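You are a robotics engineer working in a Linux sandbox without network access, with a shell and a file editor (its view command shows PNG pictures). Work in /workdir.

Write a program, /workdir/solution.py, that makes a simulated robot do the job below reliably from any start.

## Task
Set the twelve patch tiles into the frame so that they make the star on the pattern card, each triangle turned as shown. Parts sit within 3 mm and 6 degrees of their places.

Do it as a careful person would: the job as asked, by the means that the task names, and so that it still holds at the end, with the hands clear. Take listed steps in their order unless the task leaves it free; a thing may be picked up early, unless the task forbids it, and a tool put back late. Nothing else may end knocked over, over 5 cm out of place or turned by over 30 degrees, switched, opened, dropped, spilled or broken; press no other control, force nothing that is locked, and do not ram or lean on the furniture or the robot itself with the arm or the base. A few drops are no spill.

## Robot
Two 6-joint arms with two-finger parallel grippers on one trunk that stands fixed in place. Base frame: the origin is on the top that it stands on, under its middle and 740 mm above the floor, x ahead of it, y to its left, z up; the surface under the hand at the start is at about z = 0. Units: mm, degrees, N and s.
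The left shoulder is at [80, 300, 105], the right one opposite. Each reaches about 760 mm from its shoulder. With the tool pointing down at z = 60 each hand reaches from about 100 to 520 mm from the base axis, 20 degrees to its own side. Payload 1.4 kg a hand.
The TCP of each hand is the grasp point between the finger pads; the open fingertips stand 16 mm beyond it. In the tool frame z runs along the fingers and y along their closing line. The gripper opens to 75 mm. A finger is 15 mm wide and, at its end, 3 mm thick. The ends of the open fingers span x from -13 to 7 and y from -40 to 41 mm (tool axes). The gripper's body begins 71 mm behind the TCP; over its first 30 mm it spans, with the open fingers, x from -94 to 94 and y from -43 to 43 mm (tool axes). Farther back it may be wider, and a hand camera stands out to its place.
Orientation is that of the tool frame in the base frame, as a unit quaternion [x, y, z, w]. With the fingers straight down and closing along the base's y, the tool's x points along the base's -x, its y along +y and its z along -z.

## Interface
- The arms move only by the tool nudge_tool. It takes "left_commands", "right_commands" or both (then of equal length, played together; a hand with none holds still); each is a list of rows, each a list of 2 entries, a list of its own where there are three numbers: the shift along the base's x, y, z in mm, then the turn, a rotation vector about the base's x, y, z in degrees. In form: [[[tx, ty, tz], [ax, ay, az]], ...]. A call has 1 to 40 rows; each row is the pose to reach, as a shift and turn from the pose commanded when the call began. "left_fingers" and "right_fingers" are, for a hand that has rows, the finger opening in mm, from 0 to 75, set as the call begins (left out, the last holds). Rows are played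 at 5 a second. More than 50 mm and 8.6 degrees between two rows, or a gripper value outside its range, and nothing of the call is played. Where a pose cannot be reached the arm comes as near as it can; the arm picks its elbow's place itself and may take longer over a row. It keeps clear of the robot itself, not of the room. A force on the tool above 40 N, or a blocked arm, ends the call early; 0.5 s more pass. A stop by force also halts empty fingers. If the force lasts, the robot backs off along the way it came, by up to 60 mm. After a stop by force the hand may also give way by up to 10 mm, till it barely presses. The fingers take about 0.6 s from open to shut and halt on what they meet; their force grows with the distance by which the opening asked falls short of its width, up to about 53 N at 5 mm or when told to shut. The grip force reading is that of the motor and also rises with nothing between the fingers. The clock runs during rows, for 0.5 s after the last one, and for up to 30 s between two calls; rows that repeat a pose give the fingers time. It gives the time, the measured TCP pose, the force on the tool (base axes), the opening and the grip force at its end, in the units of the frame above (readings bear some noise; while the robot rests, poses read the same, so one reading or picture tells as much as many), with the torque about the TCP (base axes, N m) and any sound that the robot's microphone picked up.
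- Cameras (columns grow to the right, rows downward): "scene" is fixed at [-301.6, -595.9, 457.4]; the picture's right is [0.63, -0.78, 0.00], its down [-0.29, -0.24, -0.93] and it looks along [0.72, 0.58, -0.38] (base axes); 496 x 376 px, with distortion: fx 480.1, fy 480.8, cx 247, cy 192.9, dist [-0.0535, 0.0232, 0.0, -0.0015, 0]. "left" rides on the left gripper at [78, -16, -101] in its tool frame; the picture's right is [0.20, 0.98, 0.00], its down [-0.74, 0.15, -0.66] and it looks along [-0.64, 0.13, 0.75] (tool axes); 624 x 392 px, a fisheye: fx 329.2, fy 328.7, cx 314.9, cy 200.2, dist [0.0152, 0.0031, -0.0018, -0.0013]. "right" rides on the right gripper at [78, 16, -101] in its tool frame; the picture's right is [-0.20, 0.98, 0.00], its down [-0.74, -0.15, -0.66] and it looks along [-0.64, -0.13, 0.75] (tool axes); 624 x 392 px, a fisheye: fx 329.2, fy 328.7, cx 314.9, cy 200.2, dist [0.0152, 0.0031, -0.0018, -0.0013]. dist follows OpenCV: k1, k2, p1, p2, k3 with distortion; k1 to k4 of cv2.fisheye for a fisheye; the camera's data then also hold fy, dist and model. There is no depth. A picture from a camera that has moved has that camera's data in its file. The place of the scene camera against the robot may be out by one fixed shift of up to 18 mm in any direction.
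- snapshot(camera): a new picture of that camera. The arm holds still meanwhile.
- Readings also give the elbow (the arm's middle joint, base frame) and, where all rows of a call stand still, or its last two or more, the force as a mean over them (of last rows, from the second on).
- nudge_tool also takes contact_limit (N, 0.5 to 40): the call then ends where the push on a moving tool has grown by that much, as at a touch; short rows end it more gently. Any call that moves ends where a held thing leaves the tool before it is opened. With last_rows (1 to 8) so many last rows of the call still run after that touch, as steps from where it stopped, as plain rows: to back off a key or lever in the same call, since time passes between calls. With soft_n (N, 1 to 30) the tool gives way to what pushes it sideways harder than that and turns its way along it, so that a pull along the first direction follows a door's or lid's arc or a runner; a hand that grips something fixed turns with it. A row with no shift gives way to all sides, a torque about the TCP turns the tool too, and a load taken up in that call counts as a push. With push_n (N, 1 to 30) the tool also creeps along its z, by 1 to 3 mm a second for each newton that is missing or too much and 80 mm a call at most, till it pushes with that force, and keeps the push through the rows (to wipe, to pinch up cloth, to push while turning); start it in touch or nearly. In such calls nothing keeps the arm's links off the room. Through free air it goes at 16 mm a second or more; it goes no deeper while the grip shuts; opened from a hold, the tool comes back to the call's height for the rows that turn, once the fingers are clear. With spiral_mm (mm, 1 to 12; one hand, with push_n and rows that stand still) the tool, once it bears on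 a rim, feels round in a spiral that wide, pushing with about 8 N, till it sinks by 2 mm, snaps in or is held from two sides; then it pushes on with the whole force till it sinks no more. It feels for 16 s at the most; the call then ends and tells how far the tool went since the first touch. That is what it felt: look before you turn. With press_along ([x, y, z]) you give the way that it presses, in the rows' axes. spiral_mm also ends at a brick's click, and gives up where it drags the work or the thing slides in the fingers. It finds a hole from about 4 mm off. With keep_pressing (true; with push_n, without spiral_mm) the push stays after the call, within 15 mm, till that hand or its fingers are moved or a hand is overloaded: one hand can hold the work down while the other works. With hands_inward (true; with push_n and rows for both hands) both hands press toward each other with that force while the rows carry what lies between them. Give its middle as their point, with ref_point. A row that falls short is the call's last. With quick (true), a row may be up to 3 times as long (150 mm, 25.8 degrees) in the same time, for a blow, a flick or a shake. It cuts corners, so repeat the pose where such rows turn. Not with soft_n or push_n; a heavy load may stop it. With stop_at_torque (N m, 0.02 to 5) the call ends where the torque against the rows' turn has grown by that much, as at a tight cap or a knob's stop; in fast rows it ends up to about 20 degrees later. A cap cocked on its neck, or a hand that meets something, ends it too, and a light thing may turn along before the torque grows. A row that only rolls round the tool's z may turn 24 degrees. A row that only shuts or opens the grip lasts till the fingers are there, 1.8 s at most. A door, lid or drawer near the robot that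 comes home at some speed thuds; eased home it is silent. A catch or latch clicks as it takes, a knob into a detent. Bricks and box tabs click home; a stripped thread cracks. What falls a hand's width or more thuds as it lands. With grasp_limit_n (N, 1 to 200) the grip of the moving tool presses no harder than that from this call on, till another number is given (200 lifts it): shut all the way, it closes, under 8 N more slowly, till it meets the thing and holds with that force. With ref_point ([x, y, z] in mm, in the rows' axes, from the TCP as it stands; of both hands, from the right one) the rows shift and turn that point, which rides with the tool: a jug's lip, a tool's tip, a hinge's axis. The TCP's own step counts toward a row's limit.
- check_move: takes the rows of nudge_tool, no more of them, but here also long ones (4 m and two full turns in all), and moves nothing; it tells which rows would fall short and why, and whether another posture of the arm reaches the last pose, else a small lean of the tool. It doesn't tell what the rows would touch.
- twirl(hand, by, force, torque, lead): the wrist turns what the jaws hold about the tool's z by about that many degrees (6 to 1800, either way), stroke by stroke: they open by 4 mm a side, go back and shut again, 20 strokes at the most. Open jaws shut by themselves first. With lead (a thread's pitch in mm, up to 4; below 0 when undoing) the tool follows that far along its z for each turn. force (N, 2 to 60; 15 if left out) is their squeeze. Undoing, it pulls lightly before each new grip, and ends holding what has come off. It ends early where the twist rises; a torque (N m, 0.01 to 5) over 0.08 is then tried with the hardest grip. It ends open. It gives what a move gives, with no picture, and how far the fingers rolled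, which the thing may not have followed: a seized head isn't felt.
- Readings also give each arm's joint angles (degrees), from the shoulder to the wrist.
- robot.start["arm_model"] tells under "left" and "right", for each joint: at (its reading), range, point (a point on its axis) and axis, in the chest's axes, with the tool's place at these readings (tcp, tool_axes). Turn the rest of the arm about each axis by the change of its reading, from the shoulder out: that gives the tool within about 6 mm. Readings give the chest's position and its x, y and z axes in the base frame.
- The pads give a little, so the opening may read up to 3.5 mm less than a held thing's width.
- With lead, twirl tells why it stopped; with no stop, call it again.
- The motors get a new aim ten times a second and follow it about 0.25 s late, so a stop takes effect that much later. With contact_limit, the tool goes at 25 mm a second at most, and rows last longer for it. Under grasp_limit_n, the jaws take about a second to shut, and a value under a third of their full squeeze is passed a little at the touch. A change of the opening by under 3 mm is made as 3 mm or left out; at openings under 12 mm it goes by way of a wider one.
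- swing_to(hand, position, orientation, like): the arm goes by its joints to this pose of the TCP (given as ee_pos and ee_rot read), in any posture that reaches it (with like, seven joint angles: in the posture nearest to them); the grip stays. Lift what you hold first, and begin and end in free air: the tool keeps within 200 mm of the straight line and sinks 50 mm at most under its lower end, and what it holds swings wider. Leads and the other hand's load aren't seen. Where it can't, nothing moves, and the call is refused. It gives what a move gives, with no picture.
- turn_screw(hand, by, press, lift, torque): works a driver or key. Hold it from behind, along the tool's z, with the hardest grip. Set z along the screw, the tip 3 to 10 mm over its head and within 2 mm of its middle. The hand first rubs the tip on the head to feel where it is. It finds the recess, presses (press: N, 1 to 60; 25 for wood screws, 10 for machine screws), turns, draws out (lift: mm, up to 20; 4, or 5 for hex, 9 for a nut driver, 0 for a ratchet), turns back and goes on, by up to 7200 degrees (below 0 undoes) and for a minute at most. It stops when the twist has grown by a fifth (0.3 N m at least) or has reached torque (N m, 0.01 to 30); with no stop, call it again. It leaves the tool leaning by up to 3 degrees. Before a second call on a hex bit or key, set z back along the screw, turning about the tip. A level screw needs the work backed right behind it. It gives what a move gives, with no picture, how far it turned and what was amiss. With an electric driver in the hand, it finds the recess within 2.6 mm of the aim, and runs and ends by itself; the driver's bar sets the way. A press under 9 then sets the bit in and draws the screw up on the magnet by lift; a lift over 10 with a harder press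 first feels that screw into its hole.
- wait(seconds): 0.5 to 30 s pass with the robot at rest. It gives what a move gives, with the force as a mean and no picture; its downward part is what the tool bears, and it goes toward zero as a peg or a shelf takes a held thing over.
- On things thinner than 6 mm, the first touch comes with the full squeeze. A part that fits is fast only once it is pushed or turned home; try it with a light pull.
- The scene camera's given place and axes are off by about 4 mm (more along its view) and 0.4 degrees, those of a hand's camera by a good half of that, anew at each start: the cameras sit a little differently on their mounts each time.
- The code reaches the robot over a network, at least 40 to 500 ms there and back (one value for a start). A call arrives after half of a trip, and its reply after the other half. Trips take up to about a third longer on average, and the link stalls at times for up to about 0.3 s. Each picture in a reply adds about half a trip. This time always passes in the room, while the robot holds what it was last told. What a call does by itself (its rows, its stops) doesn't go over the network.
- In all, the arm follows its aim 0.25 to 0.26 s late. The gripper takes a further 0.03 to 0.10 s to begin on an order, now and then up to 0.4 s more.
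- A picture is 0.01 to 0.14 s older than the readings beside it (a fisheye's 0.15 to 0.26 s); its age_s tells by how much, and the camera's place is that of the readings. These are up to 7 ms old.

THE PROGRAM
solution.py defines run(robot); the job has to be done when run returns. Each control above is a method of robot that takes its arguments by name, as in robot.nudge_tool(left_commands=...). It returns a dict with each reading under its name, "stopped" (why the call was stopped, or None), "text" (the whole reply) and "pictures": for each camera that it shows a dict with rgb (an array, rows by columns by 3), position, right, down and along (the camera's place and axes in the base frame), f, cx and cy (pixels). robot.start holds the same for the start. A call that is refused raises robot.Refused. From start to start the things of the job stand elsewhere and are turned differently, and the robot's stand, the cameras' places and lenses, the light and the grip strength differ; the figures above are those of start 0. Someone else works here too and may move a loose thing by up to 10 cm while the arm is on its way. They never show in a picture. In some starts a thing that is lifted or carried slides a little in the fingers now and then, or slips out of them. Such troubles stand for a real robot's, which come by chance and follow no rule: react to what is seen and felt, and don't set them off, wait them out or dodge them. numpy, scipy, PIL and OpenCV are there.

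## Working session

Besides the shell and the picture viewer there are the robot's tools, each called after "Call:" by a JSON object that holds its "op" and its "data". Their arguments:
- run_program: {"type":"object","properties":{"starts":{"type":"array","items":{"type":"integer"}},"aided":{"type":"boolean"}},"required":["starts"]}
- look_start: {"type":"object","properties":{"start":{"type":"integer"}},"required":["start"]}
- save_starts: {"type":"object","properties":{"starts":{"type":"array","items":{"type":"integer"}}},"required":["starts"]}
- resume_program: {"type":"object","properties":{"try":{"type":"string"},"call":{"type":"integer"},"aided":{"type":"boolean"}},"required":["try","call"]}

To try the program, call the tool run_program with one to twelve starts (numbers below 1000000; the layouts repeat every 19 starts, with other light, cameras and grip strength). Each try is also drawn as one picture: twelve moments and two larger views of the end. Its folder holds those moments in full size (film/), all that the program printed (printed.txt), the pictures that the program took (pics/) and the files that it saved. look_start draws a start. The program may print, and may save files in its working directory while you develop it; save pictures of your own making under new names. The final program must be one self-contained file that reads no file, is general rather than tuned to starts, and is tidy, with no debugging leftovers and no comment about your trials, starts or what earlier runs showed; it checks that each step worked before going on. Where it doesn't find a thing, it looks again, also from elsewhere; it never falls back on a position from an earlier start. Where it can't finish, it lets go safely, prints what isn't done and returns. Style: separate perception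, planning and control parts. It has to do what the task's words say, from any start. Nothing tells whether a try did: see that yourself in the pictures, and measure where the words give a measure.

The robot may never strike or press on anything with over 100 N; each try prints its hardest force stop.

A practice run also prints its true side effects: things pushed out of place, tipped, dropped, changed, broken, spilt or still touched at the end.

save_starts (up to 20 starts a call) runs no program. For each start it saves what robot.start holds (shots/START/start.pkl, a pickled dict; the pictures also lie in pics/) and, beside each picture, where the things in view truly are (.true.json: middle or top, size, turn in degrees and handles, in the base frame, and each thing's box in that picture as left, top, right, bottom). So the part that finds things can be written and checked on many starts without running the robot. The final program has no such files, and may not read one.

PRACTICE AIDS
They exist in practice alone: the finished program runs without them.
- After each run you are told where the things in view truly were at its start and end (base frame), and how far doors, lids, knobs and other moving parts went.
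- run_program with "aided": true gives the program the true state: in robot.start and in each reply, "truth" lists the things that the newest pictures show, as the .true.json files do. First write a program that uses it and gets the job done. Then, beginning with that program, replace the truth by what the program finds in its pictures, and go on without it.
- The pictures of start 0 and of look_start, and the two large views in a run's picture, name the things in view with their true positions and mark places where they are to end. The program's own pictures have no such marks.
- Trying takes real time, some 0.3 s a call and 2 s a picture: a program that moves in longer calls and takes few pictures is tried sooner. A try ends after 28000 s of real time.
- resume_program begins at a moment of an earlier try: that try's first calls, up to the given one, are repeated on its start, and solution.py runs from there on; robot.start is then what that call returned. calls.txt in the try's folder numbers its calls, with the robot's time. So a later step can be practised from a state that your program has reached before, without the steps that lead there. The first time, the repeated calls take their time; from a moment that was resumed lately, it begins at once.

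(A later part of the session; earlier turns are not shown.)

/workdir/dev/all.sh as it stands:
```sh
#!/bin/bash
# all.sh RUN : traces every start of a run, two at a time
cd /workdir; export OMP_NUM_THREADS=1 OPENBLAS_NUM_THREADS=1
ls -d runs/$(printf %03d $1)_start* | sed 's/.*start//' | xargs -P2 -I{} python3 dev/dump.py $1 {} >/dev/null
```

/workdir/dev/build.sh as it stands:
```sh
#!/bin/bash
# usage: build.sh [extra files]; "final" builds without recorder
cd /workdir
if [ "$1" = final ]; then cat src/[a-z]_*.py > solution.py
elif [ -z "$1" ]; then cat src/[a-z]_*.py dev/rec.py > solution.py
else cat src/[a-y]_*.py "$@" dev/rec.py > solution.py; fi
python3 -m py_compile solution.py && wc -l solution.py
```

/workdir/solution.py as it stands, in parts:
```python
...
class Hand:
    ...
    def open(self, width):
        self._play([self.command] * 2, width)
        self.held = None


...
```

```bash
cd /workdir && ls runs/022_start1; cat runs/022_start1/printed.txt; cat dev/rec.py; cat dev/dump.py; sed -n 1,60p /tmp/trace_22_1.txt | cut -c1-260
```

```text
calls.txt
film
film.png
log.pkl
pics
printed.txt
solution.py
JOLT at call 46 [ 34.73 -29.21   0.    12.08]
JOLT at call 98 [ -1.82 -16.35   0.     9.02]
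JOLT at call 141 [12.   59.68  0.   -3.66]
JOLT at call 220 [11.2  -2.63  0.   19.25]
  [call 298] None [" as the arm can: row 2 (row 2: the arm would meet the robot's body; short by 6.0 mm and 0.0 degrees)"]
All twelve tiles sit in the frame as the card shows.


# ---- development recorder ----
import pickle as _pickle, traceback as _tb
np.set_printoptions(suppress=True,linewidth=200,precision=2)
def _slim(o):
    if not o.get('pictures'):return o
    return {**o,'pictures':{c:{k:v for k,v in p.items() if k!='rgb'} for c,p in o['pictures'].items()}}
class _Rec:
    def __init__(s,robot):
        s._r=robot;s.start=robot.start;s.Refused=robot.Refused;s.log=[('start',{},_slim(robot.start))];s.last=robot.start
    def __getattr__(s,n):
        f=getattr(s._r,n)
        def g(**k):
            try:o=f(**k)
            except s.Refused as e:
                s.log.append((n,k,{'refused':str(e)}));print('REFUSED',n,e);raise
            s.log.append((n,k,_slim(o)));s.last=o if 'left_contact_force' in o else s.last
            if o.get('stopped') or (n=='nudge_tool' and 'out of reach' in o['text']):print('  [call %d]'%(len(s.log)-1),str(o.get('stopped'))[:90],[l[-100:] for l in o['text'].split('\n') if 'reach' in l])
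            return o
        return g
_run=run
def run(robot):
    global REC
    REC=r=_Rec(robot)
    try:_run(r)
    except Exception:print(_tb.format_exc())
    finally:_pickle.dump(r.log,open('log.pkl','wb'))
"""dump.py RUN START : replays and stores every look's context in /tmp/looks_RUN_START.pkl"""
import sys,pickle,numpy as np
sys.path.insert(0,'/workdir/dev')
from replay import *
run,start=int(sys.argv[1]),sys.argv[2]
d=folder(run,start);R=Fake(d);M=program(d);out=[]
T=lambda p:None if p is None else (p.p.copy(),p.R.copy())
def before(job,hand):
    c=job.world.calibration
    return dict(mount=T(c.mount(hand.side)),held=hand.held and (hand.held.colour,T(hand.held.pose)),opening=hand.opening,tiles_before=[(t.colour,T(t.pose),t.seat) for t in job.world.tiles])
def after(r,b,job,hand):
    pic=R.L[R.i][2]['pictures'][hand.side]
    b.update(i=R.i,file=R.files[R.i],side=hand.side,pic=pic,camera=T(hand.camera),tool=T(hand.pose),reading=T(hand.reading),wframe=T(job.world.frame),frame=T(job.world.frame if r.shows_frame else None),card=job.world.card and T(job.world.card.pose),sheld=T(r.held and hand.pose@r.held),
      seen=[(t.colour,T(t.pose),t.seat) for t in r.tiles],force=np.array(R.last[hand.side+'_contact_force']),command=T(hand.command))
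    out.append(b)
wrap_method(M.Job,'look',after,before)
trace(M,R,open('/tmp/trace_%s_%s.txt'%(run,start),'w'))
try:M.run(R)
except End:pass
pickle.dump(out,open('/tmp/looks_%s_%s.pkl'%(run,start),'wb'))
   2     look l 002_left [246.1 156.7 124. ] frame True 202/218 seen 0 known 0 open   F [ 1.5 -1.4 -0.6]
   4     look l 005_left [322.1 138.2 125.9] frame True 475/494 s0.5 seen 0 known 0 open   F [-1.6  0.6 -0.3]
   4   find_frame True
   4   read_card
   6   survey
   8     look l 011_left [286.5 216.4 113.2] frame True 144/157 s1.8 seen 5 known 5 open 12  F [-1.9  1.4 -0.5]
  10     look l 013_left [297.3 256.  116.6] frame True 509/512 s2.0 seen 3 known 6 open 12  F [-2.3  0.6 -1.1]
  12     look l 016_left [345.8 249.8 114.8] frame True 127/127 s1.2 seen 5 known 6 open 12  F [-0.6 -1.5  0.3]
  14     look l 018_left [331.5 399.1 115.8] frame False 0/0 seen 2 known 6 open 12  F [-1.2 -0.8 -0.1]
  16     look l 021_left [268.5 418.8 114.4] frame False 0/0 seen 1 known 6 open 12  F [ 0.8  1.7 -0.1]
  19     look r 025_right [ 254.1 -142.5  124.7] frame True 493/527 s1.8 seen 4 known 10 open 12  F [1.  1.8 0.4]
  21     look r 027_right [ 322.5 -137.6  125.8] frame True 361/377 s1.4 seen 2 known 10 open 12  F [-2.1 -0.6 -1.2]
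  21   find_frame True
  21   survey
  23     look r 030_right [ 283.9 -217.4  114.6] frame True 44/47 s1.5 seen 5 known 11 open 12  F [2.3 2.3 0.2]
  25     look r 032_right [ 298.3 -259.2  114.9] frame True 348/359 s1.4 seen 3 known 11 open 12  F [-3.9 -0.6 -0.9]
  27     look r 035_right [ 345.1 -250.5  114.2] frame False 29/29 seen 4 known 12 open 12  F [-2.4  0.6  0.1]
  28 MOVE right blue [ 498.3 -268.2   27.9] yaw -37 tilt 0.4 None -> (2, 0) 0 pitch 10
  30     look r 038_right [ 488.4 -260.2   79.9] frame False 0/0 seen 2 known 12 open 12  F [-3.1 -0.5 -0.8]
  32     look r 041_right [ 494.1 -264.    33.1] frame False 0/0 seen 2 known 12 open 12  F [-6.3  0.3 -0.1]
  33     shut 42.8
  34   pick True
  36     look r 046_right [373.6 -58.5  77.7] frame True 262/271 s1.2 seen 2 known 11 open 12 held[-5.2 -1.1  8. ] rel[ 0.8 -3.8 34.1 -0.5 -0.3 -0. ] F [-2.4 -2.2 -1.3]
  38     look r 048_right [373.3 -54.7  58.9] frame True 239/242 s1.1 seen 1 known 11 open 12 held[-5.1 -1.   8. ] rel[ 0.6  0.3 15.3  0.1 -0.2  0. ] F [ 1.  -0.3  0.8]
  40     look r 050_right [372.7 -55.1  54.2] frame True 232/240 s0.5 seen 1 known 11 open 12 held[-4.9 -1.   7.6] rel[-0.3 -0.2 11.   0.1 -0.6  0. ] F [-4.2 -2.  -1.7]
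  42     look r 053_right [373.  -55.1  43.4] frame True 207/219 s1.3 seen 1 known 11 open 12 held[-5.3 -1.1  7.9] rel[ 0.4  0.  -0.2 -0.2 -0.1  0. ] F [2.9 1.1 4.6]
  42   insert True
  45     look r 056_right [373.  -55.9  71.9] frame True 280/298 s1.0 seen 3 known 12 open 11  F [ 0.9  0.3 -1.3]
  46 MOVE right red [ 440.  -172.7   25.9] yaw 154 tilt 0.2 None -> (2, 1) 2 pitch 10
  48     look r 060_right [ 429.7 -164.2   78.4] frame False 4/80 seen 0 known 12 open 11  F [-2.4 -0.9 -0.7]
  48   sight_tile False
  48   pick False
  50     look r 063_right [ 249.6 -151.3  125.6] frame True 50/442 207/215 seen 4 known 12 open 11  F [2.  1.  1.1]
  52     look r 065_right [ 318.9 -139.6  124.9] frame True 340/356 s1.1 seen 1 known 12 open 11  F [ 0.4 -0.1 -0.5]
  52   find_frame True
  53 MOVE right red [ 439.3 -170.5   25.9] yaw 154 tilt 0.2 None -> (2, 1) 2 pitch 10
  55     look r 069_right [ 433.  -183.    79.9] frame True 318/336 s0.9 seen 1 known 12 open 11  F [-2.4 -0.9 -0.7]
  57     look r 071_right [ 437.7 -175.3   33.5] frame True 259/280 s1.4 seen 1 known 12 open 11  F [ 0.2 -0.5  1. ]
  58     shut 42.8
  59   pick True
  61     look r 077_right [377.3  -0.6  79.3] frame True 329/339 s1.9 seen 1 known 11 open 11 held[-4.4 -0.9  7.7] rel[ 0.9  1.1 36.2  0.5 -0.9  0.7] F [-0.7  0.1  0.2]
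  63     look r 079_right [376.5  -2.1  55.7] frame True 329/342 s1.4 seen 2 known 11 open 11 held[-4.  -0.9  7.3] rel[-0.1 -1.  12.9 -0.8  0.3  0.3] F [-0.3 -0.2  0.6]
  65     look r 081_right [376.2  -2.6  48.8] frame True 293/306 s1.3 seen 2 known 11 open 11 held[-4.3 -0.9  7.4] rel[-0.4 -1.   6.  -1.  -0.5 -0.2] F [ 0.4  3.2 11.2]
  67     look r 084_right [375.5  -2.3  74.2] frame True 326/334 s1.6 seen 2 known 11 open 11 held[-4.2 -0.9  7.4] rel[-0.9 -0.4 31.5 -0.3  0.1 -0.4] F [ 0.5  1.1 -0.4]
  69     look r 086_right [376.4  -1.7  55.9] frame True 320/332 s0.9 seen 2 known 11 open 11 held[-4.  -0.9  7.2] rel[ 0.1 -0.1 13.4 -0.4  0.2 -0. ] F [-0.4  1.2  1.5]
  71     look r 088_right [377.5  -1.   42.5] frame True 290/304 s0.7 seen 2 known 11 open 11 held[-3.9 -0.9  7. ] rel[ 1.3  0.3  0.2 -0.4  0.1 -0.1] F [ 0.3 -0.4  3.7]
  71   insert True
  74     look r 092_right [380.5  -1.4  71.8] frame True 375/398 s1.5 seen 3 known 12 open 10  F [-0.9 -0.6 -1.2]
  75 MOVE right blue [ 401.2 -338.4   25.4] yaw 20 tilt 0.9 None -> (1, 0) 1 pitch 0
  77     look r 096_right [ 400.4 -335.    78.8] frame False 0/0 seen 2 known 12 open 10  F [ 2.5 -0.7  0.7]
  79     look r 098_right [ 397.3 -337.7   33.5] frame False 0/0 seen 2 known 12 open 10  F [ 0.2 -0.1  0.4]
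  80     shut 42.8
  81   pick True
  83     look r 103_right [317.1 -56.4  76.6] frame True 310/317 s0.8 seen 1 known 11 open 10 held[-1.6 -0.8  6.2] rel[ 0.3  0.3 34.1 -0.2 -0.4 -0.7] F [-1.  -0.2 -0.8]
  85     look r 105_right [316.3 -57.   54.5] frame True 266/277 s1.1 seen 1 known 11 open 10 held[-1.5 -0.8  6. ] rel[-0.6 -0.2 12.2 -0.1  0.  -0.2] F [0.7 0.5 1. ]
  87     look r 107_right [316.9 -56.7  42.9] frame True 237/251 s0.7 seen 1 known 11 open 10 held[-1.5 -0.8  6. ] rel[-0.   0.1  0.6  0.2 -0.1  0.1] F [ 0.3  0.1 -0.2]
  87   insert True
  90     look r 111_right [317.3 -56.4  72.8] frame True 309/334 s0.6 seen 2 known 12 open 9  F [ 0.1 -0.2 -0.6]
  91 MOVE right red [ 311.1 -322.8   27.1] yaw -91 tilt 0.9 None -> (1, 1) 1 pitch 0
  93     look r 114_right [ 310.5 -320.5   77.5] frame False 0/0 seen 2 known 12 open 9  F [ 1.5 -0.6  0.4]
```

View /workdir/runs/022_start1/film.png

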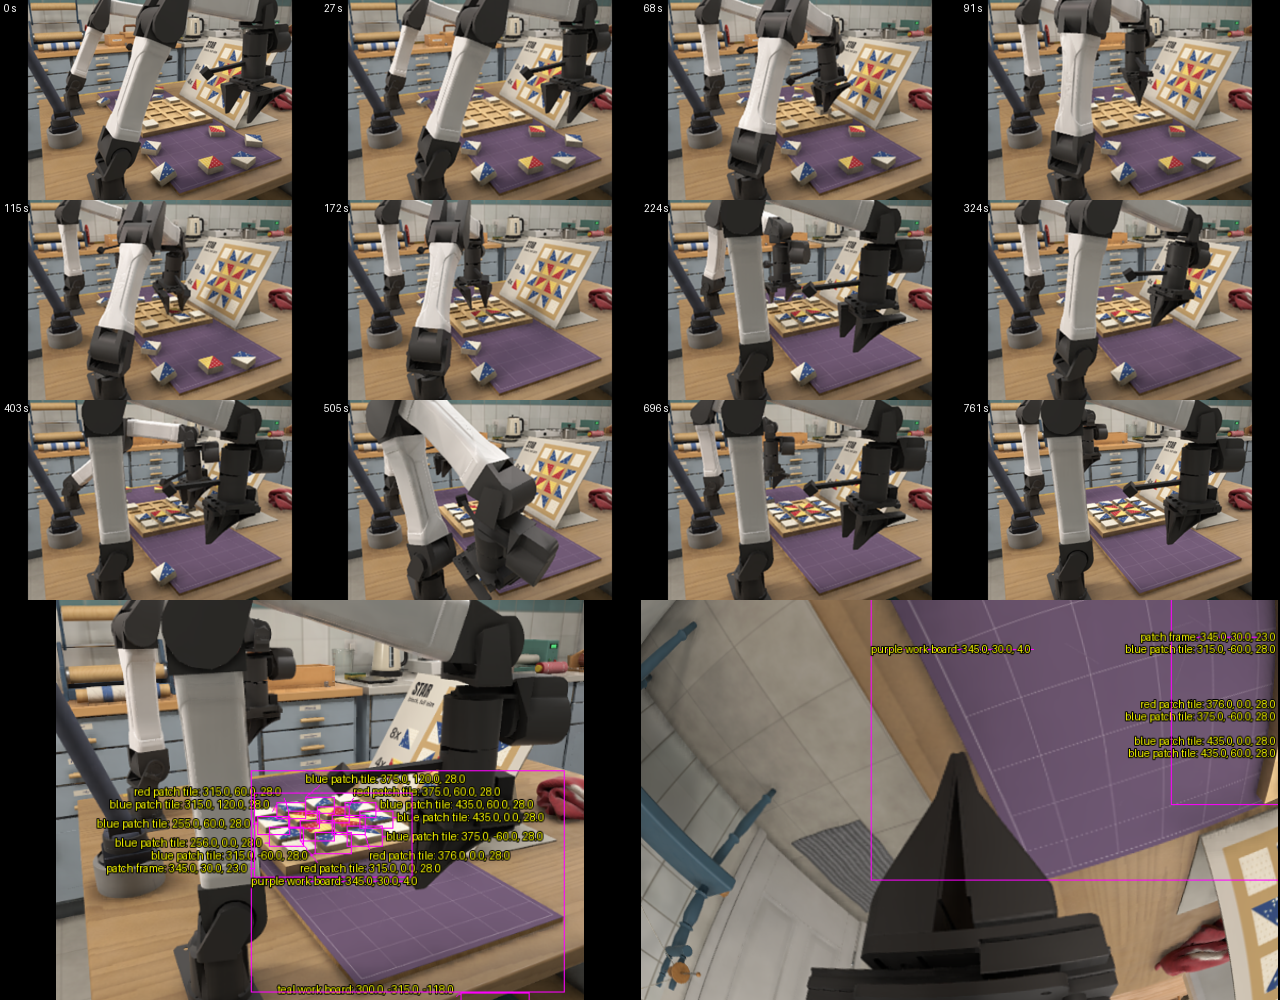

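```bash
cd /workdir && dev/build.sh
```

```text
1636 solution.py
```

Call:
{"op": "run_program", "data": {"starts": [39,42,51,53,33,35,36,38,40,37]}}

```text
start 39: the program ran to its end; ended at 568 s after 320 calls; force stops 0; side effects: none; picture: runs/023_start39/film.png
truly, at the start (base frame, mm): red patch tile middle [433.0, -177.0, 18.0], turned -27.0 degrees; blue patch tile middle [391.0, -342.0, 18.0], turned -162.0 degrees; blue patch tile middle [409.0, 210.0, 18.0], turned 55.0 degrees; red patch tile middle [466.0, 319.0, 18.0], turned 158.0 degrees; blue patch tile middle [250.0, 225.0, 18.0], turned -91.0 degrees; blue patch tile middle [490.0, -275.0, 18.0], turned 142.0 degrees; red patch tile middle [321.0, 391.0, 18.0], turned 14.0 degrees; blue patch tile middle [208.0, -181.0, 18.0], turned -41.0 degrees; blue patch tile middle [186.0, -303.0, 17.0], turned 93.0 degrees; red patch tile middle [304.0, -323.0, 18.0], turned 88.0 degrees; blue patch tile middle [183.0, 269.0, 16.0], turned 102.0 degrees; blue patch tile middle [324.0, 213.0, 18.0], turned -18.0 degrees; patch frame middle [345.0, 30.0, 23.0], turned -90.0 degrees; purple work board middle [345.0, 30.0, 4.0], turned -90.0 degrees; star pattern card middle [625.0, 37.0, 133.0], turned -93.0 degrees
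truly, at the end (base frame, mm): red patch tile middle [375.0, 0.0, 28.0], turned 0.0 degrees; blue patch tile middle [315.0, -60.0, 28.0], turned -89.0 degrees; blue patch tile middle [435.0, 0.0, 28.0], turned 0.0 degrees; red patch tile middle [375.0, 60.0, 28.0], turned 90.0 degrees; blue patch tile middle [435.0, 60.0, 28.0], turned -90.0 degrees; blue patch tile middle [376.0, -60.0, 28.0], turned -180.0 degrees; red patch tile middle [316.0, 60.0, 28.0], turned 180.0 degrees; blue patch tile middle [375.0, 120.0, 28.0], turned 90.0 degrees; blue patch tile middle [255.0, 0.0, 28.0], turned 89.0 degrees; red patch tile middle [315.0, 0.0, 28.0], turned -90.0 degrees; blue patch tile middle [255.0, 60.0, 28.0], turned -180.0 degrees; blue patch tile middle [315.0, 120.0, 28.0], turned 0.0 degrees; patch frame middle [345.0, 30.0, 23.0], turned -90.0 degrees; purple work board middle [345.0, 30.0, 4.0], turned -90.0 degrees
  [call 194] stopped in row 4 (left hand): the held thing left the tool; the commanded pose is now the  []
  [call 245] None [" as the arm can: row 3 (row 3: the arm would meet the robot's body; short by 2.0 mm and 5.0 degrees)"]
All twelve tiles sit in the frame as the card shows.

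start 42: the program ran to its end; ended at 521 s after 267 calls; force stops 0; side effects: none; picture: runs/023_start42/film.png
truly, at the start (base frame, mm): red patch tile middle [380.0, -165.0, 18.0], turned -83.0 degrees; blue patch tile middle [455.0, -275.0, 16.0], turned 124.0 degrees; blue patch tile middle [393.0, 220.0, 18.0], turned 166.0 degrees; red patch tile middle [205.0, 360.0, 18.0], turned 75.0 degrees; blue patch tile middle [182.0, 289.0, 18.0], turned -114.0 degrees; blue patch tile middle [279.0, -142.0, 18.0], turned -83.0 degrees; red patch tile middle [453.0, 333.0, 17.0], turned -28.0 degrees; blue patch tile middle [170.0, -143.0, 18.0], turned -106.0 degrees; blue patch tile middle [170.0, -345.0, 18.0], turned -83.0 degrees; red patch tile middle [302.0, -263.0, 18.0], turned 108.0 degrees; blue patch tile middle [381.0, 407.0, 18.0], turned -153.0 degrees; blue patch tile middle [276.0, 357.0, 18.0], turned -20.0 degrees; patch frame middle [295.0, 30.0, 23.0], turned -90.0 degrees; purple work board middle [295.0, 30.0, 4.0], turned -90.0 degrees; star pattern card middle [571.0, -12.0, 133.0], turned -89.0 degrees
truly, at the end (base frame, mm): red patch tile middle [265.0, 61.0, 28.0], turned -180.0 degrees; blue patch tile middle [325.0, -60.0, 28.0], turned -180.0 degrees; blue patch tile middle [265.0, 120.0, 28.0], turned 0.0 degrees; red patch tile middle [265.0, 0.0, 28.0], turned -90.0 degrees; blue patch tile middle [205.0, 60.0, 28.0], turned -180.0 degrees; blue patch tile middle [384.0, 1.0, 28.0], turned 0.0 degrees; red patch tile middle [325.0, 0.0, 28.0], turned 0.0 degrees; blue patch tile middle [265.0, -60.0, 28.0], turned -90.0 degrees; blue patch tile middle [205.0, 0.0, 28.0], turned 90.0 degrees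; red patch tile middle [325.0, 60.0, 28.0], turned 90.0 degrees; blue patch tile middle [325.0, 121.0, 28.0], turned 90.0 degrees; blue patch tile middle [385.0, 60.0, 28.0], turned -90.0 degrees; patch frame middle [295.0, 30.0, 23.0], turned -90.0 degrees; purple work board middle [295.0, 30.0, 4.0], turned -90.0 degrees; star pattern card middle [571.0, -12.0, 133.0], turned -89.0 degrees
  [call 162] None ["as the arm can: row 5 (row 5: the arm would meet the robot's body; short by 11.0 mm and 0.0 degrees)"]
All twelve tiles sit in the frame as the card shows.

start 51: the program ran to its end; ended at 544 s after 265 calls; force stops 0; side effects: none; picture: runs/023_start51/film.png
truly, at the start (base frame, mm): red patch tile middle [417.0, -285.0, 18.0], turned 109.0 degrees; blue patch tile middle [316.0, -341.0, 18.0], turned 164.0 degrees; blue patch tile middle [447.0, 146.0, 18.0], turned -3.0 degrees; red patch tile middle [304.0, 297.0, 18.0], turned -39.0 degrees; blue patch tile middle [192.0, 142.0, 18.0], turned 144.0 degrees; blue patch tile middle [324.0, -245.0, 18.0], turned -89.0 degrees; red patch tile middle [447.0, 247.0, 18.0], turned 68.0 degrees; blue patch tile middle [185.0, -256.0, 16.0], turned 139.0 degrees; blue patch tile middle [214.0, -438.0, 18.0], turned -64.0 degrees; red patch tile middle [509.0, -458.0, 16.0], turned 129.0 degrees; blue patch tile middle [349.0, 161.0, 18.0], turned 0.0 degrees; blue patch tile middle [280.0, 222.0, 18.0], turned -171.0 degrees; patch frame middle [345.0, -70.0, 23.0], turned -90.0 degrees; purple work board middle [345.0, -70.0, 4.0], turned -90.0 degrees; star pattern card middle [641.0, -116.0, 133.0], turned -92.0 degrees
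truly, at the end (base frame, mm): red patch tile middle [375.0, -100.0, 28.0], turned 0.0 degrees; blue patch tile middle [375.0, -160.0, 28.0], turned 180.0 degrees; blue patch tile middle [375.0, 20.0, 28.0], turned 90.0 degrees; red patch tile middle [315.0, -40.0, 28.0], turned -180.0 degrees; blue patch tile middle [315.0, -160.0, 28.0], turned -90.0 degrees; blue patch tile middle [435.0, -40.0, 28.0], turned -90.0 degrees; red patch tile middle [375.0, -40.0, 28.0], turned 90.0 degrees; blue patch tile middle [255.0, -40.0, 28.0], turned 180.0 degrees; blue patch tile middle [435.0, -99.0, 28.0], turned 0.0 degrees; red patch tile middle [315.0, -100.0, 28.0], turned -90.0 degrees; blue patch tile middle [315.0, 20.0, 28.0], turned 0.0 degrees; blue patch tile middle [255.0, -100.0, 28.0], turned 90.0 degrees; patch frame middle [345.0, -70.0, 23.0], turned -90.0 degrees; purple work board middle [345.0, -70.0, 4.0], turned -90.0 degrees; star pattern card middle [641.0, -116.0, 133.0], turned -92.0 degrees
All twelve tiles sit in the frame as the card shows.

start 53: the program ran to its end; ended at 457 s after 268 calls; force stops 0; side effects: none; picture: runs/023_start53/film.png
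truly, at the start (base frame, mm): red patch tile middle [467.0, -245.0, 18.0], turned -154.0 degrees; blue patch tile middle [313.0, -380.0, 18.0], turned 49.0 degrees; blue patch tile middle [458.0, 138.0, 18.0], turned 134.0 degrees; red patch tile middle [252.0, 231.0, 18.0], turned 89.0 degrees; blue patch tile middle [191.0, 132.0, 18.0], turned 74.0 degrees; blue patch tile middle [508.0, -405.0, 16.0], turned 37.0 degrees; red patch tile middle [469.0, 249.0, 18.0], turned -15.0 degrees; blue patch tile middle [272.0, -239.0, 18.0], turned -4.0 degrees; blue patch tile middle [199.0, -376.0, 18.0], turned 48.0 degrees; red patch tile middle [422.0, -439.0, 18.0], turned -25.0 degrees; blue patch tile middle [372.0, 309.0, 18.0], turned 151.0 degrees; blue patch tile middle [364.0, 162.0, 18.0], turned 7.0 degrees; patch frame middle [345.0, -70.0, 23.0], turned -90.0 degrees; purple work board middle [345.0, -70.0, 4.0], turned -90.0 degrees; star pattern card middle [631.0, -93.0, 133.0], turned -86.0 degrees
truly, at the end (base frame, mm): red patch tile middle [315.0, -100.0, 28.0], turned -90.0 degrees; blue patch tile middle [375.0, -160.0, 28.0], turned -180.0 degrees; blue patch tile middle [375.0, 20.0, 28.0], turned 90.0 degrees; red patch tile middle [375.0, -40.0, 28.0], turned 90.0 degrees; blue patch tile middle [435.0, -100.0, 28.0], turned 0.0 degrees; blue patch tile middle [435.0, -40.0, 28.0], turned -90.0 degrees; red patch tile middle [314.0, -40.0, 28.0], turned -180.0 degrees; blue patch tile middle [315.0, -160.0, 28.0], turned -90.0 degrees; blue patch tile middle [255.0, -100.0, 28.0], turned 90.0 degrees; red patch tile middle [375.0, -100.0, 28.0], turned 0.0 degrees; blue patch tile middle [255.0, -40.0, 28.0], turned -180.0 degrees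; blue patch tile middle [315.0, 20.0, 28.0], turned 0.0 degrees; patch frame middle [345.0, -70.0, 23.0], turned -90.0 degrees; purple work board middle [345.0, -70.0, 4.0], turned -90.0 degrees; star pattern card middle [631.0, -93.0, 133.0], turned -86.0 degrees
All twelve tiles sit in the frame as the card shows.

start 33: the program ran to its end; ended at 466 s after 242 calls; force stops 0; side effects: none; picture: runs/023_start33/film.png
truly, at the start (base frame, mm): red patch tile middle [489.0, -190.0, 18.0], turned -74.0 degrees; blue patch tile middle [443.0, -325.0, 18.0], turned 114.0 degrees; blue patch tile middle [468.0, 211.0, 18.0], turned -11.0 degrees; red patch tile middle [360.0, 237.0, 18.0], turned -41.0 degrees; blue patch tile middle [393.0, 388.0, 18.0], turned -143.0 degrees; blue patch tile middle [409.0, -192.0, 18.0], turned 90.0 degrees; red patch tile middle [477.0, 374.0, 18.0], turned 68.0 degrees; blue patch tile middle [301.0, -152.0, 18.0], turned -114.0 degrees; blue patch tile middle [283.0, -251.0, 18.0], turned -50.0 degrees; red patch tile middle [368.0, -339.0, 18.0], turned 77.0 degrees; blue patch tile middle [250.0, 225.0, 18.0], turned -94.0 degrees; blue patch tile middle [322.0, 385.0, 18.0], turned 13.0 degrees; pin box middle [395.0, -315.0, -105.0], turned -96.0 degrees; teal work board middle [300.0, -315.0, -118.0], turned -90.0 degrees; patch frame middle [345.0, 30.0, 23.0], turned -90.0 degrees; purple work board middle [345.0, 30.0, 4.0], turned -90.0 degrees
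truly, at the end (base frame, mm): red patch tile middle [375.0, 0.0, 28.0], turned 0.0 degrees; blue patch tile middle [255.0, 60.0, 28.0], turned -180.0 degrees; blue patch tile middle [435.0, 0.0, 28.0], turned 0.0 degrees; red patch tile middle [315.0, 60.0, 28.0], turned 180.0 degrees; blue patch tile middle [375.0, 121.0, 28.0], turned 90.0 degrees; blue patch tile middle [375.0, -60.0, 28.0], turned 180.0 degrees; red patch tile middle [375.0, 60.0, 28.0], turned 90.0 degrees; blue patch tile middle [315.0, -60.0, 28.0], turned -90.0 degrees; blue patch tile middle [255.0, 0.0, 28.0], turned 90.0 degrees; red patch tile middle [315.0, 0.0, 28.0], turned -90.0 degrees; blue patch tile middle [435.0, 60.0, 28.0], turned -90.0 degrees; blue patch tile middle [315.0, 120.0, 28.0], turned 0.0 degrees; teal work board middle [300.0, -315.0, -118.0], turned -90.0 degrees; pin box middle [395.0, -315.0, -105.0], turned -96.0 degrees; patch frame middle [345.0, 30.0, 23.0], turned -90.0 degrees; purple work board middle [345.0, 30.0, 4.0], turned -90.0 degrees
All twelve tiles sit in the frame as the card shows.

start 35: the program ran to its end; ended at 440 s after 240 calls; force stops 0; side effects: none; picture: runs/023_start35/film.png
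truly, at the start (base frame, mm): red patch tile middle [437.0, -176.0, 18.0], turned 167.0 degrees; blue patch tile middle [350.0, -337.0, 18.0], turned -170.0 degrees; blue patch tile middle [361.0, 229.0, 18.0], turned 49.0 degrees; red patch tile middle [423.0, 403.0, 18.0], turned 65.0 degrees; blue patch tile middle [189.0, 249.0, 18.0], turned -91.0 degrees; blue patch tile middle [281.0, -150.0, 18.0], turned 94.0 degrees; red patch tile middle [338.0, 365.0, 18.0], turned 48.0 degrees; blue patch tile middle [200.0, -165.0, 18.0], turned -96.0 degrees; blue patch tile middle [235.0, -331.0, 18.0], turned -141.0 degrees; red patch tile middle [425.0, -297.0, 18.0], turned 106.0 degrees; blue patch tile middle [271.0, 224.0, 18.0], turned 22.0 degrees; blue patch tile middle [226.0, 319.0, 18.0], turned 169.0 degrees; label feeder middle [281.0, 360.0, -84.0], turned -90.0 degrees; star pattern card middle [566.0, 88.0, 133.0], turned -90.0 degrees; patch frame middle [295.0, 30.0, 23.0], turned -90.0 degrees; purple work board middle [295.0, 30.0, 4.0], turned -90.0 degrees
truly, at the end (base frame, mm): red patch tile middle [265.0, 60.0, 28.0], turned 180.0 degrees; blue patch tile middle [205.0, 0.0, 28.0], turned 90.0 degrees; blue patch tile middle [265.0, 120.0, 28.0], turned 0.0 degrees; red patch tile middle [265.0, 0.0, 28.0], turned -90.0 degrees; blue patch tile middle [385.0, 60.0, 28.0], turned -90.0 degrees; blue patch tile middle [385.0, 0.0, 28.0], turned 0.0 degrees; red patch tile middle [325.0, 60.0, 28.0], turned 90.0 degrees; blue patch tile middle [325.0, -60.0, 28.0], turned 180.0 degrees; blue patch tile middle [265.0, -60.0, 28.0], turned -90.0 degrees; red patch tile middle [325.0, 0.0, 28.0], turned 0.0 degrees; blue patch tile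 middle [325.0, 120.0, 28.0], turned 90.0 degrees; blue patch tile middle [205.0, 60.0, 28.0], turned 180.0 degrees; label feeder middle [281.0, 360.0, -84.0], turned -90.0 degrees; patch frame middle [295.0, 30.0, 23.0], turned -90.0 degrees; purple work board middle [295.0, 30.0, 4.0], turned -90.0 degrees; star pattern card middle [566.0, 88.0, 133.0], turned -90.0 degrees
All twelve tiles sit in the frame as the card shows.

start 36: the program ran to its end; ended at 426 s after 247 calls; force stops 0; side effects: none; picture: runs/023_start36/film.png
truly, at the start (base frame, mm): red patch tile middle [455.0, -173.0, 18.0], turned 150.0 degrees; blue patch tile middle [459.0, -288.0, 18.0], turned 19.0 degrees; blue patch tile middle [375.0, 224.0, 18.0], turned 31.0 degrees; blue patch tile middle [302.0, 207.0, 18.0], turned 13.0 degrees; blue patch tile middle [343.0, -143.0, 18.0], turned 28.0 degrees; red patch tile middle [408.0, 292.0, 18.0], turned -2.0 degrees; blue patch tile middle [250.0, -165.0, 18.0], turned -96.0 degrees; blue patch tile middle [248.0, -287.0, 18.0], turned -79.0 degrees; red patch tile middle [327.0, -252.0, 18.0], turned 58.0 degrees; blue patch tile middle [252.0, 361.0, 18.0], turned 48.0 degrees; blue patch tile middle [382.0, 376.0, 18.0], turned 158.0 degrees; teal work board middle [300.0, -315.0, -118.0], turned -90.0 degrees; patch frame middle [345.0, 30.0, 23.0], turned -90.0 degrees; purple work board middle [345.0, 30.0, 4.0], turned -90.0 degrees; star pattern card middle [638.0, 61.0, 133.0], turned -94.0 degrees
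truly, at the end (base frame, mm): red patch tile middle [315.0, 0.0, 28.0], turned -89.0 degrees; blue patch tile middle [435.0, 0.0, 28.0], turned 0.0 degrees; blue patch tile middle [375.0, 120.0, 28.0], turned 90.0 degrees; red patch tile middle [315.0, 60.0, 28.0], turned 180.0 degrees; blue patch tile middle [315.0, 120.0, 28.0], turned 0.0 degrees; blue patch tile middle [375.0, -60.0, 28.0], turned -180.0 degrees; red patch tile middle [375.0, 60.0, 28.0], turned 90.0 degrees; blue patch tile middle [315.0, -60.0, 28.0], turned -90.0 degrees; blue patch tile middle [255.0, 0.0, 28.0], turned 90.0 degrees; red patch tile middle [375.0, 0.0, 28.0], turned 0.0 degrees; blue patch tile middle [435.0, 60.0, 28.0], turned -90.0 degrees; blue patch tile middle [255.0, 60.0, 28.0], turned -180.0 degrees; teal work board middle [300.0, -315.0, -118.0], turned -90.0 degrees; patch frame middle [345.0, 30.0, 23.0], turned -90.0 degrees; purple work board middle [345.0, 30.0, 4.0], turned -90.0 degrees; star pattern card middle [638.0, 61.0, 133.0], turned -94.0 degrees
  [call 193] None [" as the arm can: row 3 (row 3: the arm would meet the robot's body; short by 6.0 mm and 1.0 degrees)"]
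  [call 195] None [" as the arm can: row 1 (row 1: the arm would meet the robot's body; short by 5.0 mm and 0.0 degrees)"]
All twelve tiles sit in the frame as the card shows.

start 38: the program ran to its end; ended at 552 s after 247 calls; force stops 0; side effects: none; picture: runs/023_start38/film.png
truly, at the start (base frame, mm): red patch tile middle [430.0, -165.0, 18.0], turned -83.0 degrees; blue patch tile middle [470.0, -252.0, 18.0], turned -166.0 degrees; blue patch tile middle [457.0, 234.0, 18.0], turned 158.0 degrees; red patch tile middle [265.0, 210.0, 18.0], turned -176.0 degrees; blue patch tile middle [339.0, 236.0, 18.0], turned 176.0 degrees; blue patch tile middle [301.0, -321.0, 18.0], turned -81.0 degrees; red patch tile middle [289.0, 335.0, 18.0], turned 135.0 degrees; blue patch tile middle [378.0, -351.0, 18.0], turned 102.0 degrees; blue patch tile middle [201.0, -309.0, 18.0], turned 178.0 degrees; red patch tile middle [495.0, -323.0, 18.0], turned -80.0 degrees; blue patch tile middle [411.0, 389.0, 18.0], turned -91.0 degrees; blue patch tile middle [299.0, 411.0, 18.0], turned -31.0 degrees; patch frame middle [345.0, 30.0, 23.0], turned -90.0 degrees; purple work board middle [345.0, 30.0, 4.0], turned -90.0 degrees; star pattern card middle [626.0, -26.0, 133.0], turned -91.0 degrees
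truly, at the end (base frame, mm): red patch tile middle [375.0, 0.0, 28.0], turned 0.0 degrees; blue patch tile middle [375.0, -60.0, 28.0], turned 180.0 degrees; blue patch tile middle [315.0, 120.0, 28.0], turned 0.0 degrees; red patch tile middle [315.0, 60.0, 28.0], turned -180.0 degrees; blue patch tile middle [375.0, 120.0, 28.0], turned 90.0 degrees; blue patch tile middle [255.0, 60.0, 28.0], turned 180.0 degrees; red patch tile middle [375.0, 60.0, 28.0], turned 90.0 degrees; blue patch tile middle [315.0, -60.0, 28.0], turned -90.0 degrees; blue patch tile middle [255.0, 0.0, 28.0], turned 90.0 degrees; red patch tile middle [315.0, 0.0, 28.0], turned -90.0 degrees; blue patch tile middle [435.0, 60.0, 28.0], turned -90.0 degrees; blue patch tile middle [435.0, 0.0, 28.0], turned 0.0 degrees; patch frame middle [345.0, 30.0, 23.0], turned -90.0 degrees; purple work board middle [345.0, 30.0, 4.0], turned -90.0 degrees
All twelve tiles sit in the frame as the card shows.

start 40: the program ran to its end; ended at 515 s after 273 calls; force stops 0; side effects: none; picture: runs/023_start40/film.png
truly, at the start (base frame, mm): red patch tile middle [401.0, -171.0, 18.0], turned -47.0 degrees; blue patch tile middle [487.0, -315.0, 18.0], turned 97.0 degrees; blue patch tile middle [430.0, 225.0, 18.0], turned -179.0 degrees; blue patch tile middle [298.0, 235.0, 18.0], turned 91.0 degrees; blue patch tile middle [316.0, -289.0, 18.0], turned -9.0 degrees; red patch tile middle [481.0, 397.0, 18.0], turned 125.0 degrees; blue patch tile middle [232.0, -185.0, 18.0], turned 36.0 degrees; blue patch tile middle [217.0, -264.0, 18.0], turned 61.0 degrees; red patch tile middle [424.0, -324.0, 18.0], turned -91.0 degrees; blue patch tile middle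 [242.0, 394.0, 18.0], turned -75.0 degrees; blue patch tile middle [324.0, 361.0, 18.0], turned -76.0 degrees; patch frame middle [345.0, 30.0, 23.0], turned -90.0 degrees; purple work board middle [345.0, 30.0, 4.0], turned -90.0 degrees; star pattern card middle [631.0, 34.0, 133.0], turned -91.0 degrees
truly, at the end (base frame, mm): red patch tile middle [375.0, 0.0, 28.0], turned 0.0 degrees; blue patch tile middle [255.0, 0.0, 28.0], turned 90.0 degrees; blue patch tile middle [315.0, 120.0, 28.0], turned 0.0 degrees; red patch tile middle [315.0, 60.0, 28.0], turned -180.0 degrees; blue patch tile middle [375.0, 120.0, 28.0], turned 90.0 degrees; blue patch tile middle [435.0, 0.0, 28.0], turned 0.0 degrees; red patch tile middle [375.0, 60.0, 28.0], turned 90.0 degrees; blue patch tile middle [315.0, -60.0, 28.0], turned -90.0 degrees; blue patch tile middle [375.0, -60.0, 28.0], turned 180.0 degrees; red patch tile middle [315.0, 0.0, 28.0], turned -90.0 degrees; blue patch tile middle [255.0, 60.0, 28.0], turned 180.0 degrees; blue patch tile middle [435.0, 60.0, 28.0], turned -90.0 degrees; patch frame middle [345.0, 30.0, 23.0], turned -90.0 degrees; purple work board middle [345.0, 30.0, 4.0], turned -90.0 degrees
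All twelve tiles sit in the frame as the card shows.

start 37: the program ran to its end; ended at 478 s after 262 calls; force stops 0; side effects: none; picture: runs/023_start37/film.png
truly, at the start (base frame, mm): red patch tile middle [488.0, -251.0, 18.0], turned 27.0 degrees; blue patch tile middle [466.0, -427.0, 18.0], turned -19.0 degrees; blue patch tile middle [449.0, 123.0, 18.0], turned 158.0 degrees; red patch tile middle [272.0, 176.0, 18.0], turned 42.0 degrees; blue patch tile middle [359.0, -431.0, 18.0], turned -175.0 degrees; red patch tile middle [478.0, 297.0, 18.0], turned 59.0 degrees; blue patch tile middle [292.0, -266.0, 18.0], turned -79.0 degrees; blue patch tile middle [198.0, -350.0, 18.0], turned -143.0 degrees; red patch tile middle [222.0, -256.0, 18.0], turned -2.0 degrees; blue patch tile middle [359.0, 155.0, 18.0], turned 131.0 degrees; blue patch tile middle [349.0, 305.0, 18.0], turned -146.0 degrees; patch frame middle [345.0, -70.0, 23.0], turned -90.0 degrees; purple work board middle [345.0, -70.0, 4.0], turned -90.0 degrees; teal work board middle [300.0, -415.0, -118.0], turned -90.0 degrees; star pattern card middle [635.0, -70.0, 133.0], turned -90.0 degrees
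truly, at the end (base frame, mm): red patch tile middle [375.0, -100.0, 28.0], turned 0.0 degrees; blue patch tile middle [435.0, -100.0, 28.0], turned 0.0 degrees; blue patch tile middle [315.0, 20.0, 28.0], turned 0.0 degrees; red patch tile middle [315.0, -40.0, 28.0], turned 180.0 degrees; blue patch tile middle [375.0, -160.0, 28.0], turned 180.0 degrees; blue patch tile middle [315.0, -160.0, 28.0], turned -90.0 degrees; red patch tile middle [375.0, -40.0, 28.0], turned 90.0 degrees; blue patch tile middle [435.0, -40.0, 28.0], turned -90.0 degrees; blue patch tile middle [255.0, -100.0, 28.0], turned 90.0 degrees; red patch tile middle [315.0, -100.0, 28.0], turned -90.0 degrees; blue patch tile middle [255.0, -40.0, 28.0], turned 180.0 degrees; blue patch tile middle [375.0, 20.0, 28.0], turned 90.0 degrees; teal work board middle [300.0, -415.0, -118.0], turned -90.0 degrees; patch frame middle [345.0, -70.0, 23.0], turned -90.0 degrees; purple work board middle [345.0, -70.0, 4.0], turned -90.0 degrees; star pattern card middle [635.0, -70.0, 133.0], turned -90.0 degrees
  [call 136] None [" as the arm can: row 5 (row 5: the arm would meet the robot's body; short by 7.0 mm and 0.0 degrees)"]
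All twelve tiles sit in the frame as the card shows.
```

```bash
cd /workdir && time dev/all.sh 23; for s in 39 42 51 53 33 35 36 38 40 37; do echo "== $s"; grep -v ' look \|shut\|pick True\|insert True\|find_frame True\|read_card\|MOVE\|cannot follow\|survey' /tmp/trace_23_$s.txt | cut -c1-150 | tr '\n' ';'; echo; grep -c MOVE /tmp/trace_23_$s.txt; done
```

```text
== 39
 194   line_up False; 194   insert False; 247   lay_down; 282   lay_down; 319   inspect True;
15
== 42
 165   pick False; 266   inspect True;
13
== 51
 264   inspect True;
12
== 53
 228   lay_down; 252   pick False; 267   inspect True;
14
== 33
 241   inspect True;
12
== 35
 126   sight_tile False; 126   pick False; 239   inspect True;
13
== 36
 196   pick False; 246   inspect True;
13
== 38
 246   inspect True;
12
== 40
 153   sight_tile False; 153   pick False; 272   inspect True;
14
== 37
  81   sight_tile False;  81   pick False; 139   pick False; 261   inspect True;
14
real	6m15.432s
user	11m32.932s
sys	0m1.589s
```

```bash
cd /workdir && f(){ awk -v a=$2 -v b=$3 '$1>=a && $1<=b' /tmp/trace_23_$1.txt | cut -c1-220; echo; }; f 39 180 215; f 39 238 252; f 42 155 172; f 36 185 205; f 37 128 146; f 53 244 258; sed -n 190,198p runs/023_start39/calls.txt | cut -c1-250
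```

```text
 181     look l 214_left [374.4  65.8  41.2] frame True 117/117 s0.8 seen 5 known 11 open 5 held[-1.8  0.3  4.7] rel[ 0.6 -0.2  0.2 -0.1 -0.3 -0. ] F [-1.   1.  -0.8]
 181   insert True
 184     look l 217_left [373.6  66.7  72.5] frame True 173/192 s0.9 seen 6 known 12 open 4  F [-0.5  0.8 -0.7]
 185 MOVE left red [316.2 393.9  28.1] yaw -166 tilt 3.7 None -> (1, 2) 0 pitch 0
 187     look l 220_left [317.  386.9  79.5] frame False 0/0 seen 2 known 12 open 4  F [2.8 0.8 1.2]
 189     look l 223_left [314.  396.1  34.7] frame False 0/0 seen 1 known 12 open 4  F [ 0.1 -0.6  1. ]
 190     shut 43.0
 191   pick True
 193     look l 227_left [315.1  68.4  80.2] frame True 207/212 s0.9 seen 5 known 11 open 4 held[-2.   0.5  7.6] rel[ 0.3  1.4 36.3 -0.3  0.   0.1] F [-1.5  2.  -0.3]
 194   line_up False
 194   insert False
 197     look l 231_left [315.5  67.5  72.5] frame True 201/217 s0.9 seen 7 known 12 open 3  F [ 0.3  0.1 -1.3]
 198   cannot follow
 199 MOVE left blue [320.8 217.   27.1] yaw 163 tilt 0.3 None -> (1, 3) 2 pitch 0
 201     look l 236_left [321.5 218.9  78.7] frame True 192/197 s1.8 seen 3 known 12 open 3  F [ 2.4 -1.3  1. ]
 203     look l 238_left [320.  219.8  34. ] frame True 110/116 s1.4 seen 2 known 12 open 3  F [1.3 0.5 0.5]
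 204     shut 42.8
 205   pick True
 207     look l 242_left [313.6 125.8  78.6] frame True 234/234 s0.9 seen 4 known 11 open 3 held[-1.4  0.3  7.7] rel[ 0.4 -0.6 34.6 -0.9 -0.3 -0.2] F [-1.4  1.9 -0.3]
 209     look l 244_left [313.6 126.7  57.3] frame True 192/195 s0.8 seen 4 known 11 open 3 held[-1.3  0.4  7.4] rel[ 0.5  0.7 13.6  0.5  0.2  0.2] F [-0.3  1.   0.5]
 211     look l 247_left [313.1 126.5  44. ] frame True 181/184 s1.0 seen 3 known 11 open 3 held[-1.4  0.3  7.5] rel[-0.1  0.4  0.2  0.1 -0.2  0.1] F [ 1.9 -2.9  6.5]
 211   insert True
 214     look l 250_left [312.9 126.9  72. ] frame True 210/235 s1.2 seen 5 known 12 open 2  F [ 0.   0.5 -1.4]
 215   cannot follow

 238   cannot follow
 239   cannot follow
 240 MOVE right blue [ 190.6 -305.2   26. ] yaw -86 tilt 20.2 None -> None 0 pitch 19
 242     look r 280_right [ 182.2 -320.3   80.5] frame False 0/0 seen 1 known 12 open 2  F [ 0.8 -1.3  0.1]
 244     look r 282_right [ 191.  -303.2   31.7] frame False 0/0 seen 1 known 12 open 2  F [-0.1 -0.9  0.2]
 246     shut 44.5
 247   pick True
 247   lay_down
 252     look r 291_right [ 352.5 -175.2   74.5] frame True 60/62 s1.3 seen 1 known 12 open 2  F [-2.4  0.8 -0.3]

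 155     look l 186_left [383.7  61.2  45.5] frame True 138/146 s1.2 seen 5 known 11 open 6 held[-3.   0.2  7. ] rel[ 0.2 -0.1  2.3 -0.2 -0.3 -0.2] F [ 4.4 -3.8  5.1]
 155   insert True
 158     look l 189_left [385.8  59.3  73.2] frame True 210/230 s0.9 seen 6 known 12 open 5  F [-0.9  1.3 -1.2]
 159 MOVE left blue [187.6 286.2  31.3] yaw 66 tilt 4.1 None -> (2, 3) 3 pitch 0
 161     look l 193_left [185.  288.   79.2] frame False 20/20 seen 4 known 12 open 5  F [1.4 1.2 0.9]
 165     look l 197_left [182.1 289.6  77.2] frame False 0/8 seen 3 known 12 open 5  F [-2.4  0.9 -2.1]
 165   pick False
 166 MOVE left blue [383.9 406.3  28.6] yaw 26 tilt 0.4 None -> (2, 3) 3 pitch 0
 168     look l 200_left [384.6 403.5  77.6] frame False 0/0 seen 3 known 12 open 5  F [-2.2 -0.9 -0.4]
 170     look l 202_left [381.3 408.2  34.3] frame False 0/0 seen 2 known 12 open 5  F [0.6 0.7 0. ]
 171     shut 43.0
 172   pick True

 186     look l 219_left [305.4 128.5  42.3] frame True 189/192 s0.8 seen 2 known 11 open 3 held[-3.1  0.1  6. ] rel[ 1.  -0.5 -0.3 -0.3  0.1 -0.1] F [ 0.8 -2.9  5.7]
 186   insert True
 189     look l 222_left [304.7 130.2  70.3] frame True 248/264 s1.3 seen 4 known 12 open 2  F [ 0.3  0.  -1.5]
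 190 MOVE left red [170.  237.1  25.3] yaw 117 tilt 14.4 None -> (1, 2) 0 pitch 0
 192     look l 226_left [153.8 234.8  78.4] frame True 180/228 s1.6 seen 5 known 12 open 2  F [ 0.6 -0.5  1.5]
 196     look l 230_left [156.6 238.3  63.9] frame True 182/217 s1.0 seen 4 known 12 open 2  F [ 0.1 -0.9 -1.8]
 196   pick False
 197   cannot follow
 198   cannot follow
 199 MOVE left red [166.8 242.2  25.7] yaw 119 tilt 14.0 None -> (1, 2) 0 pitch 15
 201     look l 235_left [166.4 249.8  78.8] frame True 217/228 s0.7 seen 4 known 12 open 2  F [-1.8 -0.2 -1.1]
 203     look l 237_left [166.1 242.5  35. ] frame True 175/184 s1.2 seen 3 known 12 open 2  F [ 0.4 -0.8  1.9]
 204     shut 42.9
 205   pick True

 129     look r 158_right [ 306.2 -104.7   43.8] frame True 244/254 s0.9 seen 3 known 11 open 7 held[-2.5 -0.4  7.5] rel[-0.   0.7 -0.3 -0.3 -0.2  0.2] F [0.2 0.8 1.3]
 129   insert True
 132     look r 161_right [ 306.  -104.2   72.8] frame True 275/293 s0.8 seen 5 known 12 open 6  F [ 0.6  0.6 -0.7]
 133 MOVE right blue [ 189.1 -355.8   27.1] yaw 36 tilt 0.6 None -> (0, 1) 3 pitch 0
 135     look r 165_right [ 192.2 -353.7   77.3] frame False 0/8 seen 1 known 12 open 6  F [1.4 0.1 1. ]
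 139     look r 169_right [ 191.1 -355.9   76.3] frame False 0/7 seen 1 known 12 open 6  F [-0.2  1.  -1.4]
 139   pick False
 140 MOVE right blue [ 189.3 -355.4   28.1] yaw 36 tilt 0.9 None -> (0, 1) 3 pitch 15
 142     look r 172_right [ 178.7 -364.1   80.7] frame False 0/1 seen 1 known 12 open 6  F [ 1.7 -0.2  1.3]
 144     look r 174_right [ 187.  -356.6   38.3] frame False 15/15 seen 1 known 12 open 6  F [-0.7  0.5  1.4]
 145     shut 42.8
 146   pick True

 244     look r 284_right [444.2 -38.1  58. ] frame True 77/78 s2.2 seen 8 known 11 open 2 held[0.1 0.2 9.8] rel[ 0.4  0.3 12.4 -0.1  0.  -0.3] F [ 0.1 -0.9  1.3]
 246     look r 286_right [443.6 -38.   46.4] frame True 69/69 s1.2 seen 8 known 11 open 2 held[0.1 0.2 9.8] rel[-0.4  0.3  0.8  0.1 -0.3  0.1] F [0.9 0.4 1.9]
 246   insert True
 249     look r 289_right [443.6 -37.4  72.3] frame True 121/156 s1.9 seen 8 known 12 open 1  F [5.7 1.6 0.6]
 250 MOVE right red [381.4 -37.3  32. ] yaw -88 tilt 7.4 None -> (2, 2) 3 pitch 10
 252     look r 292_right [366.4 -30.7  78.9] frame True 74/74 s0.6 seen 9 known 12 open 0  F [2.8 2.3 1. ]
 252   pick False
 254     look r 294_right [ 305.  -113.7   92.3] frame True 146/146 s1.2 seen 9 known 12 open 0  F [ 0.1  0.7 -0.4]
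 257     look l 298_left [304.3 -20.9  93.2] frame True 148/150 s0.7 seen 9 known 12 open 0  F [ 0.  -0.3 -0.3]

190 322.9 s nudge_tool
191 324.6 s nudge_tool
192 331.7 s nudge_tool
193 331.8 s snapshot
194 334.2 s nudge_tool
195 335.4 s nudge_tool
196 336.9 s nudge_tool
197 337.0 s snapshot
198 338.7 s check_move
```

```bash
cd /workdir && dev/build.sh final && awk 'length>120{print FILENAME": "FNR": "length}' solution.py; python3 -m pyflakes solution.py 2>&1 | head; python3 - <<'E'
import ast,re,collections
src=open('/workdir/solution.py').read()
t=ast.parse(src)
names=[]
for n in ast.walk(t):
    if isinstance(n,(ast.FunctionDef,ast.ClassDef)):names.append(n.name)
    if isinstance(n,ast.Assign):
        for x in n.targets:
            for y in ast.walk(x):
                if isinstance(y,ast.Name) and y.id.isupper():names.append(y.id)
                if isinstance(y,ast.Attribute):names.append(y.attr)
for k in sorted(set(names)):
    c=len(re.findall(r'\b'+k+r'\b',src))
    if c<2 and not k.startswith('__'):print('unused',k)
# unused locals / args
for f in ast.walk(t):
    if isinstance(f,ast.FunctionDef):
        st={y.id for y in ast.walk(f) if isinstance(y,ast.Name) and isinstance(y.ctx,ast.Store)}|{a.arg for a in f.args.args}
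        ld={y.id for y in ast.walk(f) if isinstance(y,ast.Name) and isinstance(y.ctx,ast.Load)}
        u=st-ld-{'_','self'}
        if u:print(f.name,u)
print([f.name for f in ast.walk(t) if isinstance(f,ast.FunctionDef) and not ast.get_docstring(f) and len(f.body)>3])
E
grep -n -i 'start [0-9]\|trial\|debug\|print(\|open(\|pickle\|truth' solution.py
```

```text
1608 solution.py
solution.py: 376: 121
solution.py: 416: 121
solution.py: 941: 122
python3.13: No module named pyflakes
['run', '__init__', '__init__', '_gripper_mask', '__init__', '__init__', '__init__', '_see_tiles', '__init__', '__init__', 'carry']
622:def dark_print(rgb, colour):
639:    dark = dark_print(area.rgb, colour) & area.shown
652:    dark = (dark_print(area.rgb, colour) & area.shown).astype(np.uint8)
697:    right = (dark_print(dark[dark_shown], colour).mean() > 0.55 and dark_print(light[light_shown], colour).mean() < 0.15
765:    return near and shown.mean() > 0.9 and dark_print(rgb, tile.colour).mean() < 0.2
1302:    def open(self, width):
1436:            hand.open(opening)
1444:        hand.open(opening)
1521:        hand.open(self.RELEASE)
1608:    print(f"Not done: {undone}." if undone else "All twelve tiles sit in the frame as the card shows.")
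```

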